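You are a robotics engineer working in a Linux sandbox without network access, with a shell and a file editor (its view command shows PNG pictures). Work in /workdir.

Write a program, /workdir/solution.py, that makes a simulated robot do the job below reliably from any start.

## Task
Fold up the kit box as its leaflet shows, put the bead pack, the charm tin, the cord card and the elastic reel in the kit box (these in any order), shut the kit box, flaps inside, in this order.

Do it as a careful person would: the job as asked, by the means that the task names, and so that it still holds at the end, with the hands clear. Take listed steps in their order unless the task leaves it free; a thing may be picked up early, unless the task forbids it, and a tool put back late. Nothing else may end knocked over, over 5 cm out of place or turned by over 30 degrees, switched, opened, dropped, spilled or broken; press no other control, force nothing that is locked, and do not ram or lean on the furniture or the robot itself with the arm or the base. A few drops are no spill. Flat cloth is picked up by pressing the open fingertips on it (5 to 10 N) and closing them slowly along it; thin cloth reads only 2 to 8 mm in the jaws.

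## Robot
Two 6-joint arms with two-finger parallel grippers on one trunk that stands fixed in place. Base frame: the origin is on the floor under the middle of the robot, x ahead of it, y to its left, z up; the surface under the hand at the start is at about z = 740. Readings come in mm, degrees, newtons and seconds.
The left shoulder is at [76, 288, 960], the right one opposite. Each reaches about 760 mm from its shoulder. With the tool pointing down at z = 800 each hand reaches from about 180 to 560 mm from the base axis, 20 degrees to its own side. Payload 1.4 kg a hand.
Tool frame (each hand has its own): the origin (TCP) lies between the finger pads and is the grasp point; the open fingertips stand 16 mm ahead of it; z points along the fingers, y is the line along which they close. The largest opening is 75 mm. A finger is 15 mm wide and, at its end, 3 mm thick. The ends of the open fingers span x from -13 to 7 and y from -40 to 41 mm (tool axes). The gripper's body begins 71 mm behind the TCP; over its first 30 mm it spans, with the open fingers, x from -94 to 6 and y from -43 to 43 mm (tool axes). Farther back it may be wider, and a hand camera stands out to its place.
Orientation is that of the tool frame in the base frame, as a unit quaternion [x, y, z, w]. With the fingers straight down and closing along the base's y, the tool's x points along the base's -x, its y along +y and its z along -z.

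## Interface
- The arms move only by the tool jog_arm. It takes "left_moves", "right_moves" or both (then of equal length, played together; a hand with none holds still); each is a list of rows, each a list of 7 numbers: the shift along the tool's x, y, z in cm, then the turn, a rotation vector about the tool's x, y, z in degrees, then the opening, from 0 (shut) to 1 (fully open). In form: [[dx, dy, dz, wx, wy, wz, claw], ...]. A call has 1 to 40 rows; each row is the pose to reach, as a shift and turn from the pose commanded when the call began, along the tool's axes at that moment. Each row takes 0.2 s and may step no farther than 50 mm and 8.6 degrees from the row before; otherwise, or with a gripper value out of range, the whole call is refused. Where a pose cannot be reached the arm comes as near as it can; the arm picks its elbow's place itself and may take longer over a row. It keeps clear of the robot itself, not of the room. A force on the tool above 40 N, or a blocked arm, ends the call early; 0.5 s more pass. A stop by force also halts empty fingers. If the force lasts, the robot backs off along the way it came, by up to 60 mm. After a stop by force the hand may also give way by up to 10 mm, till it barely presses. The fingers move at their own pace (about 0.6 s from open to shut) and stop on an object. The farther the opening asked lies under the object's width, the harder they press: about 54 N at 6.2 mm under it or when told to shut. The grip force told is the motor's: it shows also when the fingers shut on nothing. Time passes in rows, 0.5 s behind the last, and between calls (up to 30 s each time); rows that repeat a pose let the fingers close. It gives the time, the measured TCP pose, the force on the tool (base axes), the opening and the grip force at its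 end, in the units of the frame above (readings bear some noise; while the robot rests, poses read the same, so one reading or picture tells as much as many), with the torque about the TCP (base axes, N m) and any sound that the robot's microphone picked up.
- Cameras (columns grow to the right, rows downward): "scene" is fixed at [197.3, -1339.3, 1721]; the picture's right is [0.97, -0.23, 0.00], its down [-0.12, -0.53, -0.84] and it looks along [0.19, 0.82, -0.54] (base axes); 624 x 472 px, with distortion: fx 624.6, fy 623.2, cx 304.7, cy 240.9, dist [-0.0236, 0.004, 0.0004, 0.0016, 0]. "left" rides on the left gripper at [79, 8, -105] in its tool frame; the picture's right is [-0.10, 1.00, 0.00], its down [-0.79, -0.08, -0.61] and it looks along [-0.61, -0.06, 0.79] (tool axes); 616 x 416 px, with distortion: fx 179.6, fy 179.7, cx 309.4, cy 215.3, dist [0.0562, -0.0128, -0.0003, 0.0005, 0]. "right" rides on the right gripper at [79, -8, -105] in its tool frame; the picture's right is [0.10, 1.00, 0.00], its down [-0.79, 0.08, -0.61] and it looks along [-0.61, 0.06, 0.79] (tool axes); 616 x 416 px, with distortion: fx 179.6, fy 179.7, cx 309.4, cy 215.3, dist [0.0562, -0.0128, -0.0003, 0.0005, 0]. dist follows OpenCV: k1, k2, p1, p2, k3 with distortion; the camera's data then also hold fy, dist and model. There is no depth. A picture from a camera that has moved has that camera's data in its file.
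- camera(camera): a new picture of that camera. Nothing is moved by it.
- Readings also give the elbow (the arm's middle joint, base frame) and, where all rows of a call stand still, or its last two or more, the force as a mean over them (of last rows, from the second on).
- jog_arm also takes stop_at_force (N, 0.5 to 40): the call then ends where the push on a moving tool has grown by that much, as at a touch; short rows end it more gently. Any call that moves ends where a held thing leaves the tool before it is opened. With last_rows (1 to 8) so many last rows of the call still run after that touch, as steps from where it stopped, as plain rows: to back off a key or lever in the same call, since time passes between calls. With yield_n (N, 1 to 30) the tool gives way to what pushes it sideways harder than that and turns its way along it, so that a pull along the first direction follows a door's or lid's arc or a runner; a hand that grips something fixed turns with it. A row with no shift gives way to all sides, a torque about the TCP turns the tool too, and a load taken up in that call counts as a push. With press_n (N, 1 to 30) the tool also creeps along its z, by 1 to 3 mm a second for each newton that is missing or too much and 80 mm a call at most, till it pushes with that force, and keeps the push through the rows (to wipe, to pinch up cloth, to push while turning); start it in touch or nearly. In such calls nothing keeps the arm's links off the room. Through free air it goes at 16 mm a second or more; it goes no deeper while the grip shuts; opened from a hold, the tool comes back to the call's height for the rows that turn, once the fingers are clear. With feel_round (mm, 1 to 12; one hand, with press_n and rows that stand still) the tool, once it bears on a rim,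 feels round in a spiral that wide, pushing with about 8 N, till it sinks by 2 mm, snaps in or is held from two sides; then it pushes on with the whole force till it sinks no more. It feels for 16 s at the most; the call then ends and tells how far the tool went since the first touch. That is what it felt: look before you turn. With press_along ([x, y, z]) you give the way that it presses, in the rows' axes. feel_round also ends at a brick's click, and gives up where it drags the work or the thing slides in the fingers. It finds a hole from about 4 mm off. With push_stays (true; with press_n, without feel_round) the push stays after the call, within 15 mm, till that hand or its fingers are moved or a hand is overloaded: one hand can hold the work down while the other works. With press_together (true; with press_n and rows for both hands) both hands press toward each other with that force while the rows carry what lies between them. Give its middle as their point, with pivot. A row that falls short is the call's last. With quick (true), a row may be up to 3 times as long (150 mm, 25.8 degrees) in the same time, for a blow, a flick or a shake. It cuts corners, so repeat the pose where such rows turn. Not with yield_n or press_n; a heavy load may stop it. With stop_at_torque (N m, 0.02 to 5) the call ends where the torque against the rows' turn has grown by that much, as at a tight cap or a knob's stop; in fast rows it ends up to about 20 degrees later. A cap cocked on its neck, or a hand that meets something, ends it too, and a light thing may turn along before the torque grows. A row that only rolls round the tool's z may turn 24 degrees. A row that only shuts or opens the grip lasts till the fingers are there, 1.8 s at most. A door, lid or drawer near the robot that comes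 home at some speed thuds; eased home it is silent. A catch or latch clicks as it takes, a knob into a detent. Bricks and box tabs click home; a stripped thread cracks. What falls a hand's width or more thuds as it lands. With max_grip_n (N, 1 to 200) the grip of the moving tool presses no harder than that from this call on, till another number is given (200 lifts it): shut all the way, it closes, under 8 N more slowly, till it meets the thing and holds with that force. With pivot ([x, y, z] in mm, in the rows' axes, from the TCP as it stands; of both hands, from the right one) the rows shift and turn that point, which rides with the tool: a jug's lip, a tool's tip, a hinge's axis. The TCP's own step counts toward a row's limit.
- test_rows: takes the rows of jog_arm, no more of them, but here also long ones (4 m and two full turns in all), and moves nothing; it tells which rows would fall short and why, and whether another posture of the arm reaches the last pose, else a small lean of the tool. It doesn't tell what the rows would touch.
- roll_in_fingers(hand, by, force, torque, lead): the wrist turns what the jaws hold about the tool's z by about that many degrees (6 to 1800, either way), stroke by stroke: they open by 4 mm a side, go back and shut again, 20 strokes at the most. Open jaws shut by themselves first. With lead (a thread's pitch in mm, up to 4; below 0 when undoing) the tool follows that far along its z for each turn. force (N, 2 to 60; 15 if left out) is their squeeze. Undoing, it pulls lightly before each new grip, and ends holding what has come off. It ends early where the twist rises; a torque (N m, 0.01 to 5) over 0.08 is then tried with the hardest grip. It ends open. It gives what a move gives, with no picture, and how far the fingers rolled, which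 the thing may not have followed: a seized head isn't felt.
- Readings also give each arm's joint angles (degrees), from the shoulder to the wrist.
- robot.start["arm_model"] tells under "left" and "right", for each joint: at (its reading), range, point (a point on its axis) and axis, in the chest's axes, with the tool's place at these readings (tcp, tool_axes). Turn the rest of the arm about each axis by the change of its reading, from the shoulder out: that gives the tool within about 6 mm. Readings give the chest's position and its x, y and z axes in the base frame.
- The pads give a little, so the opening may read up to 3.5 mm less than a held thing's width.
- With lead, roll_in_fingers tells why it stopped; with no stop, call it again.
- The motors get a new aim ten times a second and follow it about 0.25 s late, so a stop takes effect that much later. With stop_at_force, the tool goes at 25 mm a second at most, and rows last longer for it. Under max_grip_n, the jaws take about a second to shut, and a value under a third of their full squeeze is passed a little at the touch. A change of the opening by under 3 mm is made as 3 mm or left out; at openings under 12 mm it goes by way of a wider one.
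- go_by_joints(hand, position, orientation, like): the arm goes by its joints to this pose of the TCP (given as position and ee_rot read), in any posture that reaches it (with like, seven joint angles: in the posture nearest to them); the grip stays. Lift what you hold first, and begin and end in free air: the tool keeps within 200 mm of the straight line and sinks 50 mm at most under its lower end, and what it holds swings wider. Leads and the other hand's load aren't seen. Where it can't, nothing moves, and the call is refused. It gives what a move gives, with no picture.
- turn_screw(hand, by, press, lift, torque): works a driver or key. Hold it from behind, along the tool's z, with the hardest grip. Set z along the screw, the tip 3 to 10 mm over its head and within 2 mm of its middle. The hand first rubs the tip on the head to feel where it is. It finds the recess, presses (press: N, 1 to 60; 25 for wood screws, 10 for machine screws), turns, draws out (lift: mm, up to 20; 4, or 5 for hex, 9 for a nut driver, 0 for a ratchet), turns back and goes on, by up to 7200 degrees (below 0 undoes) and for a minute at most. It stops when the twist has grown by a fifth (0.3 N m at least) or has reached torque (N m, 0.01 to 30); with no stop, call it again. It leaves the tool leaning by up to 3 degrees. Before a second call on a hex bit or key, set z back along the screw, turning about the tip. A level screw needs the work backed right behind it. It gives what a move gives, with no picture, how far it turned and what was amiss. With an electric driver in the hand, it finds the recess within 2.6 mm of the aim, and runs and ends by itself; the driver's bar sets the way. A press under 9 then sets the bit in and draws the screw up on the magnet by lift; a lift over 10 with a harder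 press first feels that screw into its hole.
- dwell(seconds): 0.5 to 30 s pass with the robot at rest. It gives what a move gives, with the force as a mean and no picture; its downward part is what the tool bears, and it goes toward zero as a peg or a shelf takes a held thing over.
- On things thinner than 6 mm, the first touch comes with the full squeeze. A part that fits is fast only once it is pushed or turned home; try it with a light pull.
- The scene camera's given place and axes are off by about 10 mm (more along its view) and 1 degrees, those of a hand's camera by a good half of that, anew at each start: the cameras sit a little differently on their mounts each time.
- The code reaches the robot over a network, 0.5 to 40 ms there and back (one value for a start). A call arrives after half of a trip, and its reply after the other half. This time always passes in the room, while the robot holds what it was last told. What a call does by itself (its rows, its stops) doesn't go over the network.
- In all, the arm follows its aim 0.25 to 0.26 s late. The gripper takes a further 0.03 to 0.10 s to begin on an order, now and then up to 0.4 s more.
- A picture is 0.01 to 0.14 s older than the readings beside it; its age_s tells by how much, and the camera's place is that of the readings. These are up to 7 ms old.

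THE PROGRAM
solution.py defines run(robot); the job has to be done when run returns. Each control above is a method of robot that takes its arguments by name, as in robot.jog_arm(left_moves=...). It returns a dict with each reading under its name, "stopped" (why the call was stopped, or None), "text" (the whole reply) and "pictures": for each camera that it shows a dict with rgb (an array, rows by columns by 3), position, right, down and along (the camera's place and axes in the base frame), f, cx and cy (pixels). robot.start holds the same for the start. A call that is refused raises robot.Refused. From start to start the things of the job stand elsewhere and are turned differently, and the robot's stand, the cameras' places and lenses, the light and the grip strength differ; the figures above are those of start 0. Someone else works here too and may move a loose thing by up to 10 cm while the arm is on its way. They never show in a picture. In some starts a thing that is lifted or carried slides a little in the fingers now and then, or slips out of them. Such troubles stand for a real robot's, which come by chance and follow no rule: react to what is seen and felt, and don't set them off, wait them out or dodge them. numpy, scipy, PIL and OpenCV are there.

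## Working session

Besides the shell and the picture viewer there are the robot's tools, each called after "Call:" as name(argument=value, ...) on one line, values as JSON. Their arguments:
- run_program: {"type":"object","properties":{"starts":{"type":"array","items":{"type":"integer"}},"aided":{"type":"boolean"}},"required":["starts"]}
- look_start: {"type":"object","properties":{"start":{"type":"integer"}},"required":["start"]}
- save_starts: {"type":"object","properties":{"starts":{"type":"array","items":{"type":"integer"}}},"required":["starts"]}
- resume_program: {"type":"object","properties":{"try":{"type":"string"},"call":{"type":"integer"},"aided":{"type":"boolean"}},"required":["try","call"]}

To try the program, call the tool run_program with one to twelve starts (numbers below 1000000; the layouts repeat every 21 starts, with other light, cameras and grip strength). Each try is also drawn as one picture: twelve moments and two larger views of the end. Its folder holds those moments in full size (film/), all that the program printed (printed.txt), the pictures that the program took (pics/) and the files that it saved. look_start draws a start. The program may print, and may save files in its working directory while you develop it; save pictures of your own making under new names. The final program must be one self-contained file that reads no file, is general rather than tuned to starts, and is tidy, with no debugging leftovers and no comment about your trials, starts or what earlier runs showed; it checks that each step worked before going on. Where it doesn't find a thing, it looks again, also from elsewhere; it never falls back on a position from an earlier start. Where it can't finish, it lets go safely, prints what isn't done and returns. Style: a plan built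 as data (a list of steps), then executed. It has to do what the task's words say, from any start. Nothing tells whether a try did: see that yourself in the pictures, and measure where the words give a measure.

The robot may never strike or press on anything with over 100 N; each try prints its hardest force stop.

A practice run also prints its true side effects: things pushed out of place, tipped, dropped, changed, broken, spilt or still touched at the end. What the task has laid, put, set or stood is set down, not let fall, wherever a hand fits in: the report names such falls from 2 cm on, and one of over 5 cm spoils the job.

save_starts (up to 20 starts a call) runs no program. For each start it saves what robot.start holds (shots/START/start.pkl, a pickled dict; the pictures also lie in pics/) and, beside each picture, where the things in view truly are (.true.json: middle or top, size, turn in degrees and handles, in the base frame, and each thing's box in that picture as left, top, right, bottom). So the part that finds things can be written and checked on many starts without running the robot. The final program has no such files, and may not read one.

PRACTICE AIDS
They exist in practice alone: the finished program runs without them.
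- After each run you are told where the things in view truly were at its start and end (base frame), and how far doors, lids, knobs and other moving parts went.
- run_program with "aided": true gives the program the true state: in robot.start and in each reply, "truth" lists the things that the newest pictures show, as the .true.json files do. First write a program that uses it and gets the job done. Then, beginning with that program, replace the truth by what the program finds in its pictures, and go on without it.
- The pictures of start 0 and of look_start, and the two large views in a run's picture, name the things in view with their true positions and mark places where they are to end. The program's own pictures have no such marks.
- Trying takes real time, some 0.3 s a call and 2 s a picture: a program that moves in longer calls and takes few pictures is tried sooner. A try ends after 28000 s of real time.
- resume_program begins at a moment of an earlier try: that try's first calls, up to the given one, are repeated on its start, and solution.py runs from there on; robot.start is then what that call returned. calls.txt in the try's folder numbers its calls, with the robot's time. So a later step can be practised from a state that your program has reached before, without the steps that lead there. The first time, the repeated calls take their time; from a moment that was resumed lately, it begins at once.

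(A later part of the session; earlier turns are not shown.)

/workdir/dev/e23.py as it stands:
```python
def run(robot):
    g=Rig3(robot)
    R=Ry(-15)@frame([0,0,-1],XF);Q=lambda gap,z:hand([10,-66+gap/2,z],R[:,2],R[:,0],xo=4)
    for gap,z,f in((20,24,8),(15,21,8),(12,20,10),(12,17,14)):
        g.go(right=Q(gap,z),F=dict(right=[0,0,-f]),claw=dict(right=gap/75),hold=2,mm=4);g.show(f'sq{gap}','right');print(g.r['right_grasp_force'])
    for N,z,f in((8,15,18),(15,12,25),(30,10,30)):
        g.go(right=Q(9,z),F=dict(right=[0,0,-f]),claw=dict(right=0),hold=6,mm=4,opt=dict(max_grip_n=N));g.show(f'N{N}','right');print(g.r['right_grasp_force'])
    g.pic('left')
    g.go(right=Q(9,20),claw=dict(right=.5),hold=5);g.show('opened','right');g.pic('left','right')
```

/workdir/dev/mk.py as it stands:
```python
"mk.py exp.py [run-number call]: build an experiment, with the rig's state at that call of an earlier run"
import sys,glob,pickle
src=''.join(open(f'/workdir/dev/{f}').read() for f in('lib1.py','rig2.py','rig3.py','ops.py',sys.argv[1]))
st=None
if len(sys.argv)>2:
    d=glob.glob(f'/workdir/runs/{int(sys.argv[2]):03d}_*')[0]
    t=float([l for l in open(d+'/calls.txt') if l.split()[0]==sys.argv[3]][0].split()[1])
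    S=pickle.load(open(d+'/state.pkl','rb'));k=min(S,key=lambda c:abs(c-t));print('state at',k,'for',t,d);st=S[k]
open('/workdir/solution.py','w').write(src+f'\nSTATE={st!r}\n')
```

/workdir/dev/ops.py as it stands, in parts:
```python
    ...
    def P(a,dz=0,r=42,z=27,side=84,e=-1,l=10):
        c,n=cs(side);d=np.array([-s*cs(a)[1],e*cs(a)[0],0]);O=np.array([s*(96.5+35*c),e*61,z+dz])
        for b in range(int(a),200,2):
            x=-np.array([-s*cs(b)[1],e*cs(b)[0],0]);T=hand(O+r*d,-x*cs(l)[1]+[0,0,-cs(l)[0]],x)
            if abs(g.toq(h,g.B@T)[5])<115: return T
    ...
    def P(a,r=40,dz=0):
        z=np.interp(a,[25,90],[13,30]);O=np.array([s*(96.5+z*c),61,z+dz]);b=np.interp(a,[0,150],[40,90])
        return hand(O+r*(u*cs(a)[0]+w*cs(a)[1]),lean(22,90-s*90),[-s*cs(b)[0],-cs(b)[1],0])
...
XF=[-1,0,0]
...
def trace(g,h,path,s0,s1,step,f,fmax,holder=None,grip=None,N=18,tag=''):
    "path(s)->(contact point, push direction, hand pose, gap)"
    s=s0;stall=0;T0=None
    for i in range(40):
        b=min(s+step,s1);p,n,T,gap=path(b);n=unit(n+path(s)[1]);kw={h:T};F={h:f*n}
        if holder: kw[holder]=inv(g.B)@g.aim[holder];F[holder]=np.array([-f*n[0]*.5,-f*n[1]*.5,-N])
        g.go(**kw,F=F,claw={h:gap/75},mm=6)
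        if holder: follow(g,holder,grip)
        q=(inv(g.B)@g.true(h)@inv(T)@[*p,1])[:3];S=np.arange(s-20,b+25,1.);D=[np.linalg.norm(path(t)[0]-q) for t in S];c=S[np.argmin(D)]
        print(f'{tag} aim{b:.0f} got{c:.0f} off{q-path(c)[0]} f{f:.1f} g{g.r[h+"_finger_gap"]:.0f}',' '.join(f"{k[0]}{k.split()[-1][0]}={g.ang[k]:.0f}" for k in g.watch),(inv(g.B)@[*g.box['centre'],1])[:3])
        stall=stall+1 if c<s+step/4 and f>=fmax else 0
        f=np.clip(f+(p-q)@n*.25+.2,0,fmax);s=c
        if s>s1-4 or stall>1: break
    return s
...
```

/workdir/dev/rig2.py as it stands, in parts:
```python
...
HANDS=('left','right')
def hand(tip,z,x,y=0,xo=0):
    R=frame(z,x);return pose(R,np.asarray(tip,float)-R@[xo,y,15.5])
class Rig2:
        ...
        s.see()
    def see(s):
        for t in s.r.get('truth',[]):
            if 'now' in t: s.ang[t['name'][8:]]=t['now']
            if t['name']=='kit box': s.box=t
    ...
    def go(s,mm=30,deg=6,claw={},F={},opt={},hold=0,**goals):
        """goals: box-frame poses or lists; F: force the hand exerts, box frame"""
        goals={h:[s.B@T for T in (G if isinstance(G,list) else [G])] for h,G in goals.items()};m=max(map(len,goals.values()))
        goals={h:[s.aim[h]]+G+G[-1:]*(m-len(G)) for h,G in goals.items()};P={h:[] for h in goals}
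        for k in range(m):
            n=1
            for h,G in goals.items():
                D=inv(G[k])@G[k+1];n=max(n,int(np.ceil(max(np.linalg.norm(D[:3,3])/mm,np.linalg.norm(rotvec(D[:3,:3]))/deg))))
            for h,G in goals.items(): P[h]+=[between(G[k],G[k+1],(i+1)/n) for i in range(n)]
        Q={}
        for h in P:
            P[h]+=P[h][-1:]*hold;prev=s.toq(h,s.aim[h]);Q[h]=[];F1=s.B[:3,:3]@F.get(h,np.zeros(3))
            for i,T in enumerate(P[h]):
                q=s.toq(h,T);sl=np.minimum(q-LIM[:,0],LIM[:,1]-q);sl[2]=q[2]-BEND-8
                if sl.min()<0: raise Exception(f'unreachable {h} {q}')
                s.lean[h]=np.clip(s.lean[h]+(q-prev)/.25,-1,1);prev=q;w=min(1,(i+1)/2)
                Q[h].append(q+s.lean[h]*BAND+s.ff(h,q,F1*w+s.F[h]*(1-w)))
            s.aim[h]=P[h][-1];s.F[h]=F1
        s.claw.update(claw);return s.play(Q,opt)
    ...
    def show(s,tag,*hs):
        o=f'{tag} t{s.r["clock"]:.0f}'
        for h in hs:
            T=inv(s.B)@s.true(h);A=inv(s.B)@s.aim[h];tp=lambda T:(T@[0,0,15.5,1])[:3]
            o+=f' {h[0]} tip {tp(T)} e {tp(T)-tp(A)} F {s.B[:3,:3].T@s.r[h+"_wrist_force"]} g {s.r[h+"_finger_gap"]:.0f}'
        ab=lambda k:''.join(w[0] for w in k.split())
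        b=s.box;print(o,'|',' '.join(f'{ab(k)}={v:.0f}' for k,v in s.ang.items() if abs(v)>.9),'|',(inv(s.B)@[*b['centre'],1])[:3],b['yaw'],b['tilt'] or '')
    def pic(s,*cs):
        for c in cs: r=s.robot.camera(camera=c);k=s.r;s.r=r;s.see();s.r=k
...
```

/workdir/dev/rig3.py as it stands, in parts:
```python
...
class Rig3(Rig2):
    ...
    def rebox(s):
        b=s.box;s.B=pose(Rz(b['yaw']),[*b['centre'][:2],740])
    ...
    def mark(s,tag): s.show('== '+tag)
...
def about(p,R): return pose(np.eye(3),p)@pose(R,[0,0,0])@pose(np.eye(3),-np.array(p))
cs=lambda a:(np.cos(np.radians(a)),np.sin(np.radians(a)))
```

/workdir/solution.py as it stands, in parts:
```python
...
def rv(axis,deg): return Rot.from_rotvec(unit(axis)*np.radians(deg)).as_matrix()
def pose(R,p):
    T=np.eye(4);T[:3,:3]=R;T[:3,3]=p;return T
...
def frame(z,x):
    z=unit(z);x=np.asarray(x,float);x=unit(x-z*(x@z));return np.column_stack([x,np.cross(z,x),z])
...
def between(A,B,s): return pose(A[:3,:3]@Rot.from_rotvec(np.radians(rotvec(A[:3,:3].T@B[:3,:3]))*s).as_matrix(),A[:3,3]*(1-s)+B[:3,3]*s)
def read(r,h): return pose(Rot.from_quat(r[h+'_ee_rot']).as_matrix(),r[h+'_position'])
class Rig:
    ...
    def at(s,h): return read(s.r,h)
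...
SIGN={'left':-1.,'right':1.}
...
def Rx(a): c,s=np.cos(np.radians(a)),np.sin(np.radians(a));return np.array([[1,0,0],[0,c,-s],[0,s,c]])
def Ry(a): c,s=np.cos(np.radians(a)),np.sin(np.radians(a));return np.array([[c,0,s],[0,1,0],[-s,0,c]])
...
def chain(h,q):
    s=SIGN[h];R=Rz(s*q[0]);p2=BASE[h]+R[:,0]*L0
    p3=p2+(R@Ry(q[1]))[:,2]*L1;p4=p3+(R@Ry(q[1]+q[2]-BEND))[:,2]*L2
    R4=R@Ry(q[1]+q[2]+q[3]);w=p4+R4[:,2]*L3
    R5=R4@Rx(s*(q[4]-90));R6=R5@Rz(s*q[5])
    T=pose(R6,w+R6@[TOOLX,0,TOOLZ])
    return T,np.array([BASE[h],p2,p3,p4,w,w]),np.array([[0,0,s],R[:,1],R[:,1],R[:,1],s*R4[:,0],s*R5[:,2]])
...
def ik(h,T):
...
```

```bash
cd /workdir
tail -7 runs/029_start19/calls.txt | tr '\n' ';'
cat > dev/model.py <<'E'
def mirror(pts): return pts+[(-x,y) for x,y in pts[::-1]]
PANELS={'floor':(None,None,None,mirror([(96.5,-64),(96.5,64)])),
 'front wall':('floor',(0,-64),(0,-1),mirror([(96.5,-107),(96.5,-64)])),
 'wall top':('front wall',(0,-107),(0,-1),mirror([(93.5,-114),(93.5,-107)])),
 'inner wall':('wall top',(0,-114),(0,-1),mirror([(90.9,-154.8),(93.5,-114)])),
 'back wall':('floor',(0,64),(0,1),mirror([(96,64),(96,107)])),
 'lid':('back wall',(0,107),(0,1),mirror([(92,107),(92,225)])),
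 'flap':('lid',(0,225),(0,1),mirror([(86.9,225),(74.5,260)]))}
for h,s in(('left',-1),('right',1)):
    m=lambda pts:[(s*x,y) for x,y in pts[::s]]
    PANELS[h+' side']=('floor',(s*96.5,0),(s,0),m([(96.5,-61),(139.6,-61),(139.6,61),(96.5,61)]))
    PANELS[h+' front ear']=(h+' side',(0,-61),(0,-1),m([(99,-116.3),(127.8,-116.3),(137.8,-96.2),(137.8,-61),(99,-61)]))
    PANELS[h+' back ear']=(h+' side',(0,61),(0,1),m([(99,61),(137.4,61),(137.4,93.7),(127,113.8),(99,113.8)]))
    PANELS[h+' lid wing']=('lid',(s*92,0),(s,0),m([(92,114),(99.2,116.6),(113.4,129.9),(126.1,152.9),(126.1,206.2),(92,218.7)]))
def placed(name,ang):
    parent,o,u,_=PANELS[name]
    if parent is None: return np.eye(4)
    return placed(parent,ang)@about([*o,1.5],rv([u[1],-u[0],0],ang.get(name,0)))
def balls(h,T):
    "spheres that cover hand, camera and forearm"
    L=[(x,y,-86,22) for x in(-76,-44,-12) for y in(-25,25)]+[(-44,0,z,33) for z in(-120,-145)]+[(80,-8*SIGN[h],-116,24),(45,0,-125,10),(15,0,-125,10),(-20,0,-50,22),(-50,0,-58,20),(-8,0,-18,14),(0,0,8,7)]
    L=np.array(L,float);P=chain(h,ik(h,T))[1]
    return np.vstack([np.c_[L[:,:3]@T[:3,:3].T+T[:3,3],L[:,3]],[[*P[4],40],[*P[3],42]],[[*(P[3]+(P[2]-P[3])*f),38] for f in(.25,.5,.75)]])
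def gap_between(L,R):
    a,b=balls('left',L),balls('right',R);D=np.linalg.norm(a[:,None,:3]-b[None,:,:3],axis=2)-a[:,3,None]-b[None,:,3]
    return D.min(),np.unravel_index(D.argmin(),D.shape)
E
python3 - <<'E'
s=open('/workdir/dev/rig2.py').read()
s=s.replace("""        Q={}
        for h in P:
            P[h]+=P""","""        Q={};n=len(P[h]);at=lambda k,i:P[k][i] if k in P else s.aim[k]
        d=min((gap_between(at('left',i),at('right',i)) for i in range(n)),key=lambda t:t[0])
        if d[0]<5: print('  HANDS CLOSE',d)
        for k in P:
            b=np.array([balls(k,T) for T in P[k]]);near=(b[:,:11,0]-b[:,:11,3]).min();low=(b[:,:11,2]-b[:,:11,3]).min()-740
            if near<185 or low<26: print('  BODY',k,'x',round(near),'z',round(low))
        for h in P:
            P[h]+=P""")
s=s.replace("raise Exception(f'unreachable {h} {q}')","s.bad(h,q)")
s=s.replace("    def see(s):","    def bad(s,h,q):\n        if not getattr(s.robot,'dry',0): raise Exception(f'unreachable {h} {q}')\n        print('  UNREACHABLE',h,q)\n    def see(s):")
open('/workdir/dev/rig2.py','w').write(s)
E
sed -i "s/'rig3.py','ops.py'/'rig3.py','model.py','ops.py'/" dev/mk.py
cat > dev/dry.py <<'E'
"dry run of solution.py with a robot that only echoes its commands"
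import runpy,pickle,os,numpy as np
os.chdir('/tmp');M=runpy.run_path('/workdir/solution.py');pose,Rot=M['pose'],M['Rot']
class Fake:
    dry=1
    def __init__(s):
        st=pickle.loads(M['STATE']);s.T=dict(st['cmd']);s.gap={h:st['claw'][h]*75 for h in s.T};s.t=0;s.start=s.rep()
    def rep(s):
        r=dict(stopped=None,text='clock',clock=s.t)
        for h,T in s.T.items(): r.update({h+'_position':T[:3,3],h+'_ee_rot':Rot.from_matrix(T[:3,:3]).as_quat(),h+'_finger_gap':s.gap[h],h+'_wrist_force':np.zeros(3),h+'_grasp_force':0})
        return r
    def jog_arm(s,**k):
        for h in s.T:
            if h+'_moves' in k: w=np.array(k[h+'_moves'][-1]);s.T[h]=s.T[h]@pose(Rot.from_rotvec(np.radians(w[3:6])).as_matrix(),w[:3]*10);s.gap[h]=w[6]*75
        s.t+=1;return s.rep()
    def camera(s,**k): return s.rep()
    dwell=camera
M['Rig2'].show=lambda s,tag,*h:print(tag)
M['run'](Fake())
E
cat > dev/e25.py <<'E'
def run(robot):
    g=Rig3(robot);g.rebox()
    R=Ry(-12)@frame([0,0,-1],XF);G=lambda z:hand([40,-60.5,z],R[:,2],R[:,0])
    g.go(right=G(70),claw=dict(right=.5));g.go(right=G(18));g.go(right=G(18),claw=dict(right=0),hold=3);g.show('held','right')
    tilt=lambda t:about([0,-65.5,0],Rx(t))
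    def K(t,b1,b2,b3,out=0,psi=20):
        F=tilt(t)@placed('flap',{'back wall':b1,'lid':b2,'flap':b3})
        return F@hand([-30,238+out,1.5],[cs(psi)[1],-cs(psi)[0],0],XF)
    g.go(right=tilt(22)@G(18),left=K(22,-2,0,0,50),claw=dict(left=.8));g.pic('left');g.show('tilted','right')
    g.go(left=K(22,-2,0,0),mm=10);g.go(left=K(22,-2,0,0),claw=dict(left=0),hold=4);g.show('forked','left')
    for t,b1,b2,b3 in[(11,20,0,0),(0,40,0,0),(0,65,0,0),(0,92,0,0),(0,55,40,0),(0,20,80,0),(0,10,95,0),(0,20,30,30),(0,12,10,80),(0,10,5,130),(0,30,25,60)]:
        prev=locals().get('cur',(22,-2,0,0));cur=np.array([t,b1,b2,b3]);L=[np.array(prev)*(1-f)+cur*f for f in(.25,.5,.75,1)]
        g.go(left=[K(*c) for c in L],right=[tilt(c[0])@G(18) for c in L],F=dict(right=[0,0,-6*(t==0)]),mm=15,deg=6);g.show(str(cur),'left')
    g.go(left=K(*cur),claw=dict(left=.4),hold=3);g.go(left=K(*cur,60),mm=15);g.pic('left','right');g.mark('flap done')
E
python3 dev/mk.py e25.py 29 $(awk '$4=="jog_arm"{n=$1}END{print n}' runs/029_start19/calls.txt); python3 dev/dry.py
```

```text
173 252.3 s jog_arm;174 253.7 s jog_arm;175 255.0 s jog_arm;176 256.3 s jog_arm;177 256.3 s camera;178 256.4 s camera;179 276.9 s dwell;state at 256.3 for 256.3 /workdir/runs/029_start19
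held
  UNREACHABLE left [-31.2  55.3  72.7  88.9  30.5 -52.3]
  UNREACHABLE left [-33.5  62.7  64.4  99.2  27.3 -60.3]
tilted
  UNREACHABLE left [-32.5  61.2  68.   95.9  26.6 -59. ]
  UNREACHABLE left [-31.6  59.7  71.5  92.6  25.9 -57.6]
  UNREACHABLE left [-30.6  58.4  74.8  89.4  25.2 -56.1]
forked
[11 20  0  0]
[ 0 40  0  0]
[ 0 65  0  0]
[ 0 92  0  0]
[ 0 55 40  0]
[ 0 20 80  0]
[ 0 10 95  0]
[ 0 20 30 30]
[ 0 12 10 80]
[  0  10   5 130]
[ 0 30 25 60]
== flap done
```

```bash
cd /workdir; ls dev; ls runs | tail -5
```

```text
ba.py
body.py
body2.py
cal19.pkl
cal19b.pkl
dry.py
e1.py
e10.py
e11.py
e12.py
e13.py
e14.py
e15.py
e16.py
e17.py
e18.py
e19.py
e2.py
e20.py
e21.py
e22.py
e23.py
e24.py
e25.py
e3.py
e4.py
e5.py
e6.py
e7.py
e8.py
e9.py
flat.py
kin.py
last.sh
lay.py
lib0.py
lib1.py
mk.py
model.py
mont.py
ops.py
rect.py
rig2.py
rig3.py
t.py
template.png
top.py
025_start19
026_start19
027_start19
028_start19
029_start19
```

```bash
cd /workdir/dev; cat lib1.py rig2.py rig3.py
```

```text
import numpy as np, cv2, time, pickle
from scipy.spatial.transform import Rotation as Rot
np.set_printoptions(precision=1,suppress=True,linewidth=200)
def unit(v):
    v=np.asarray(v,float); return v/np.linalg.norm(v)
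def rv(axis,deg): return Rot.from_rotvec(unit(axis)*np.radians(deg)).as_matrix()
def pose(R,p):
    T=np.eye(4);T[:3,:3]=R;T[:3,3]=p;return T
def inv(T): return pose(T[:3,:3].T,-T[:3,:3].T@T[:3,3])
def frame(z,x):
    z=unit(z);x=np.asarray(x,float);x=unit(x-z*(x@z));return np.column_stack([x,np.cross(z,x),z])
def rotvec(R): return np.degrees(Rot.from_matrix(R).as_rotvec())
def between(A,B,s): return pose(A[:3,:3]@Rot.from_rotvec(np.radians(rotvec(A[:3,:3].T@B[:3,:3]))*s).as_matrix(),A[:3,3]*(1-s)+B[:3,3]*s)
def read(r,h): return pose(Rot.from_quat(r[h+'_ee_rot']).as_matrix(),r[h+'_position'])
class Rig:
    def __init__(s,robot):
        s.robot=robot;s.r=robot.start;s.cmd={h:read(s.r,h) for h in('left','right')};s.claw={h:s.r[h+'_finger_gap']/75 for h in s.cmd}
        s.claw={h:min(1,c) for h,c in s.claw.items()}
    def at(s,h): return read(s.r,h)
    def go(s,mm=30,deg=7,hold=0,claw={},opt={},**goals):
        n=1
        for h,T in goals.items():
            D=inv(s.cmd[h])@T
            n=max(n,int(np.ceil(max(np.linalg.norm(D[:3,3])/mm,np.linalg.norm(rotvec(D[:3,:3]))/deg))))
        P={h:[between(s.cmd[h],T,min(1,(i+1)/n)) for i in range(n+hold)] for h,T in goals.items()}
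        s.claw.update(claw)
        return s.play(P,opt)
    def play(s,P,opt={}):
        n=len(next(iter(P.values())))
        for a in range(0,n,40):
            kw={}
            for h,L in P.items():
                I=inv(s.cmd[h]);rows=[]
                for T in L[a:a+40]:
                    D=I@T;rows.append([*map(float,D[:3,3]/10),*map(float,rotvec(D[:3,:3])),float(s.claw[h])])
                kw[h+'_moves']=rows;s.cmd[h]=L[a:a+40][-1]
            s.r=s.robot.jog_arm(**kw,**opt)
            if s.r['stopped']: print('STOPPED',s.r['stopped']);break
        return s.r
    def show(s,h):
        T=s.at(h);C=s.cmd[h]
        print(h,'t',s.r['clock'],'pos',T[:3,3],'err',T[:3,3]-C[:3,3],'rot err',rotvec(T[:3,:3]@C[:3,:3].T),'F',s.r[h+'_wrist_force'],'q',s.r[h+'_joint angles'])
BASE={'left':np.array([60.,300.,960.]),'right':np.array([60.,-300.,960.])}
SIGN={'left':-1.,'right':1.}
L0,L1,L2,BEND,L3,TOOLX,TOOLZ=20.,264.,252.2,13.76,74.,44.,166.3
LIM=np.array([[-148,173],[-88,118],[2,175],[-88,88],[2,178],[-118,118]],float)
def Rx(a): c,s=np.cos(np.radians(a)),np.sin(np.radians(a));return np.array([[1,0,0],[0,c,-s],[0,s,c]])
def Ry(a): c,s=np.cos(np.radians(a)),np.sin(np.radians(a));return np.array([[c,0,s],[0,1,0],[-s,0,c]])
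def Rz(a): c,s=np.cos(np.radians(a)),np.sin(np.radians(a));return np.array([[c,-s,0],[s,c,0],[0,0,1]])
def chain(h,q):
    s=SIGN[h];R=Rz(s*q[0]);p2=BASE[h]+R[:,0]*L0
    p3=p2+(R@Ry(q[1]))[:,2]*L1;p4=p3+(R@Ry(q[1]+q[2]-BEND))[:,2]*L2
    R4=R@Ry(q[1]+q[2]+q[3]);w=p4+R4[:,2]*L3
    R5=R4@Rx(s*(q[4]-90));R6=R5@Rz(s*q[5])
    T=pose(R6,w+R6@[TOOLX,0,TOOLZ])
    return T,np.array([BASE[h],p2,p3,p4,w,w]),np.array([[0,0,s],R[:,1],R[:,1],R[:,1],s*R4[:,0],s*R5[:,2]])
def fk(h,q): return chain(h,q)[0]
def ik(h,T):
    s=SIGN[h];w=T[:3,3]-T[:3,:3]@[TOOLX,0,TOOLZ]-BASE[h]
    hd=np.degrees(np.arctan2(w[1],w[0]));M=Rz(-hd)@T[:3,:3];z=M[:,2]
    yaw=-np.degrees(np.arcsin(np.clip(z[1],-1,1)));pit=np.degrees(np.arctan2(z[0],z[2]))%360
    N=(Ry(pit)@Rx(yaw)).T@M;roll=np.degrees(np.arctan2(N[1,0],N[0,0]))
    r=np.hypot(w[0],w[1])-L0-L3*np.sin(np.radians(pit));u=w[2]-L3*np.cos(np.radians(pit));d=np.hypot(r,u)
    c=(d*d-L1*L1-L2*L2)/(2*L1*L2)
    e=np.degrees(np.arccos(c)) if abs(c)<=1 else -(d-L1-L2)
    q2=np.degrees(np.arctan2(r,u)-np.arctan2(L2*np.sin(np.radians(max(e,0))),L1+L2*np.cos(np.radians(max(e,0)))))
    q3=e+BEND
    return np.array([s*hd,q2,q3,pit-q2-q3,90+s*yaw,s*roll])
def slack(h,T):
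    q=ik(h,T);m=np.minimum(q-LIM[:,0],LIM[:,1]-q);m[2]=min(m[2],q[2]-BEND-12);return m.min()
def joints(r,h): return np.delete(r[h+'_joint angles'],2)
CAL={'left':([-0.2,-0.3,1.6,0.9,1.7,1.0],[11.1,-4.9,1.7]),'right':([1.0,0.6,-0.5,5.2,1.4,2.3],[23.8,-4.9,-2.5])}
BAND=np.array([.22,.8,.55,.4,.5,.35]);KP=np.array([80,80,80,40,10,10.])
HANDS=('left','right')
def hand(tip,z,x,y=0,xo=0):
    R=frame(z,x);return pose(R,np.asarray(tip,float)-R@[xo,y,15.5])
class Rig2:
    def __init__(s,robot):
        s.robot=robot;s.r=robot.start;s.cmd={h:read(s.r,h) for h in HANDS};s.claw={h:min(1,s.r[h+'_finger_gap']/75) for h in HANDS}
        s.B=pose(Rz(-93),[462,67,740]);s.aim={h:s.true(h) for h in HANDS};s.lean={h:np.zeros(6) for h in HANDS};s.F={h:np.zeros(3) for h in HANDS};s.ang={};s.off={h:np.zeros(6) for h in HANDS}
        s.see()
    def bad(s,h,q):
        if not getattr(s.robot,'dry',0): raise Exception(f'unreachable {h} {q}')
        print('  UNREACHABLE',h,q)
    def see(s):
        for t in s.r.get('truth',[]):
            if 'now' in t: s.ang[t['name'][8:]]=t['now']
            if t['name']=='kit box': s.box=t
    def q(s,h): return ik(h,read(s.r,h))
    def true(s,h):
        T=fk(h,s.q(h)+CAL[h][0]);T[:3,3]+=CAL[h][1];return T
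    def toq(s,h,T):
        T=T.copy();T[:3,3]-=CAL[h][1];return ik(h,T)-CAL[h][0]
    def ff(s,h,q,F):
        T,P,A=chain(h,q);tip=(T@[0,0,15,1])[:3];return np.degrees((np.cross((tip-P)/1000,F)*A).sum(1)/KP)
    def go(s,mm=30,deg=6,claw={},F={},opt={},hold=0,**goals):
        """goals: box-frame poses or lists; F: force the hand exerts, box frame"""
        goals={h:[s.B@T for T in (G if isinstance(G,list) else [G])] for h,G in goals.items()};m=max(map(len,goals.values()))
        goals={h:[s.aim[h]]+G+G[-1:]*(m-len(G)) for h,G in goals.items()};P={h:[] for h in goals}
        for k in range(m):
            n=1
            for h,G in goals.items():
                D=inv(G[k])@G[k+1];n=max(n,int(np.ceil(max(np.linalg.norm(D[:3,3])/mm,np.linalg.norm(rotvec(D[:3,:3]))/deg))))
            for h,G in goals.items(): P[h]+=[between(G[k],G[k+1],(i+1)/n) for i in range(n)]
        Q={};n=len(P[h]);at=lambda k,i:P[k][i] if k in P else s.aim[k]
        d=min((gap_between(at('left',i),at('right',i)) for i in range(n)),key=lambda t:t[0])
        if d[0]<5: print('  HANDS CLOSE',d)
        for k in P:
            b=np.array([balls(k,T) for T in P[k]]);near=(b[:,:11,0]-b[:,:11,3]).min();low=(b[:,:11,2]-b[:,:11,3]).min()-740
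            if near<185 or low<26: print('  BODY',k,'x',round(near),'z',round(low))
        for h in P:
            P[h]+=P[h][-1:]*hold;prev=s.toq(h,s.aim[h]);Q[h]=[];F1=s.B[:3,:3]@F.get(h,np.zeros(3))
            for i,T in enumerate(P[h]):
                q=s.toq(h,T);sl=np.minimum(q-LIM[:,0],LIM[:,1]-q);sl[2]=q[2]-BEND-8
                if sl.min()<0: s.bad(h,q)
                s.lean[h]=np.clip(s.lean[h]+(q-prev)/.25,-1,1);prev=q;w=min(1,(i+1)/2)
                Q[h].append(q+s.lean[h]*BAND+s.ff(h,q,F1*w+s.F[h]*(1-w)))
            s.aim[h]=P[h][-1];s.F[h]=F1
        s.claw.update(claw);return s.play(Q,opt)
    def play(s,Q,opt={}):
        s.qc=getattr(s,'qc',{});P={h:[fk(h,q) for q in L] for h,L in Q.items()};prev=dict(s.cmd);R={h:[] for h in P}
        for i in range(len(next(iter(P.values())))):
            n=1
            for h in P:
                D=inv(prev[h])@P[h][i];n=max(n,int(np.ceil(max(np.linalg.norm(D[:3,3])/48,np.linalg.norm(rotvec(D[:3,:3]))/8.4))))
            for h in P: R[h]+=[between(prev[h],P[h][i],(k+1)/n) for k in range(n)];prev[h]=P[h][i];s.qc[h]=Q[h][-1]
        a=0
        while a<len(R[h]):
            kw={}
            for h,L in R.items():
                I=inv(s.cmd[h]);kw[h+'_moves']=[[*map(float,(I@T)[:3,3]/10),*map(float,rotvec((I@T)[:3,:3])),float(s.claw[h])] for T in L[a:a+40]];s.cmd[h]=L[a:a+40][-1]
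            s.r=s.robot.jog_arm(**kw,**opt);s.see()
            extra=[l for l in s.r['text'].split('\n') if not l.startswith(('left_','right_','chest','clock','left joints','right joints'))]
            if extra: print('  !!',extra)
            m=[l for l in extra if 'left the tool' in l]
            if m:
                for h in R: s.cmd[h]=read(s.r,h)
                k=int(m[0].split('row ')[1].split()[0]);a0=a;a=min(a+max(k-2,0),len(R[h])-1)
                for h in R:
                    D=inv(s.cmd[h])@R[h][a];R[h][a:a]=[between(s.cmd[h],R[h][a],f) for f in(.25,.5,.75)]
                continue
            if s.r['stopped'] or any('short' in l for l in extra):
                for h in R: s.cmd[h]=read(s.r,h);s.aim[h]=s.true(h);s.F[h]=np.zeros(3)
                break
            a+=40
        return s.r
    def settle(s,*hs,n=2):
        for _ in range(n):
            Q={}
            for h in hs:
                t=s.toq(h,s.aim[h]);e=t-s.q(h);d=s.qc[h]-s.q(h);same=(e*d>0)&(abs(d)>BAND*.5)
                Q[h]=[np.where(abs(e)<.08,s.qc[h],np.where(same,s.qc[h]+e,t+np.sign(e)*BAND*.9))]
            s.play(Q)
    def show(s,tag,*hs):
        o=f'{tag} t{s.r["clock"]:.0f}'
        for h in hs:
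            T=inv(s.B)@s.true(h);A=inv(s.B)@s.aim[h];tp=lambda T:(T@[0,0,15.5,1])[:3]
            o+=f' {h[0]} tip {tp(T)} e {tp(T)-tp(A)} F {s.B[:3,:3].T@s.r[h+"_wrist_force"]} g {s.r[h+"_finger_gap"]:.0f}'
        ab=lambda k:''.join(w[0] for w in k.split())
        b=s.box;print(o,'|',' '.join(f'{ab(k)}={v:.0f}' for k,v in s.ang.items() if abs(v)>.9),'|',(inv(s.B)@[*b['centre'],1])[:3],b['yaw'],b['tilt'] or '')
    def pic(s,*cs):
        for c in cs: r=s.robot.camera(camera=c);k=s.r;s.r=r;s.see();s.r=k
def lean(deg,az):
    "tool z pointing down, the hand leaning toward azimuth az (box frame)"
    return Rz(az)@[-np.sin(np.radians(deg)),0,-np.cos(np.radians(deg))]
X=[0,-1,0]
def tipof(T): return (T@[0,0,15.5,1])[:3]
class Rig3(Rig2):
    def tip(s,h): return tipof(inv(s.B)@s.true(h))
    def force(s,h):
        "force the hand exerts, from the joints' deflection (box frame)"
        q=s.q(h);T,P,A=chain(h,q);J=np.cross(A,(tipof(T)-P)/1000);tau=np.radians(s.qc[h]-q-s.lean[h]*BAND)*KP
        W=1/(np.radians(BAND)*KP)
        return s.B[:3,:3].T@np.linalg.lstsq(J*W[:,None],tau*W,rcond=None)[0]
    def rebox(s):
        b=s.box;s.B=pose(Rz(b['yaw']),[*b['centre'][:2],740])
    def hold(s,h,x,y,F=18,l=35,az=None):
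        az=(180 if h=='left' else 0) if az is None else az
        H=lambda z:hand([x,y,z],lean(l,az),X)
        s.go(**{h:[H(70),H(10)]},claw={h:0});s.go(**{h:H(2)},F={h:[0,0,-F]},mm=5)
    def up(s,h,z=90):
        T=inv(s.B)@s.true(h);s.aim[h]=s.true(h);T[2,3]+=z-tipof(T)[2];s.go(**{h:T})
    def arc(s,h,o,u,w,R,r,a0,a1,f0,fmax,step=18,tag='',pad=3):
        "push a panel about the hinge through o; u its direction at 0, w at 90 degrees"
        o,u,w=map(np.array,(o,u,w));d=lambda a:u*np.cos(np.radians(a))+w*np.sin(np.radians(a));a=a0;f=f0;stall=0
        for i in range(20):
            b=min(a+step,a1);n=d(b+90)
            s.go(**{h:hand(o+r*d(b)-pad*n,R[:,2],R[:,0])},F={h:f*n},mm=7)
            p=s.tip(h)+pad*n-o;c=np.degrees(np.arctan2(p@w,p@u));c=c+360 if c<-90 else c
            fe=s.force(h)@d(c+90)
            print(f'{tag} aim{b:.0f} got{c:.0f} r{np.hypot(p@w,p@u):.0f} f{f:.1f} fe{fe:.1f}',s.angs())
            stall=stall+1 if c<a+4 and f>=fmax else 0
            f=np.clip(f+(b-c)*np.pi/180*r*.25+.4,0,fmax);a=c
            if a>a1-3 or stall: break
        return a
    def __init__(s,robot):
        super().__init__(robot);s.log={};s.qc={h:s.q(h) for h in HANDS}
        if STATE: s.__dict__.update(pickle.loads(STATE));s.see()
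    def play(s,Q,opt={}):
        r=super().play(Q,opt)
        s.log[r['clock']]=pickle.dumps({k:v for k,v in s.__dict__.items() if k not in('robot','r','log')});pickle.dump(s.log,open('state.pkl','wb'));return r
    def mark(s,tag): s.show('== '+tag)
    def wait(s,t):
        s.r=s.robot.dwell(seconds=t);s.see()
    def angs(s): return ' '.join(f"{''.join(w[0] for w in k.split())}={v:.0f}" for k,v in s.ang.items() if abs(v)>.9)
def about(p,R): return pose(np.eye(3),p)@pose(R,[0,0,0])@pose(np.eye(3),-np.array(p))
cs=lambda a:(np.cos(np.radians(a)),np.sin(np.radians(a)))
```

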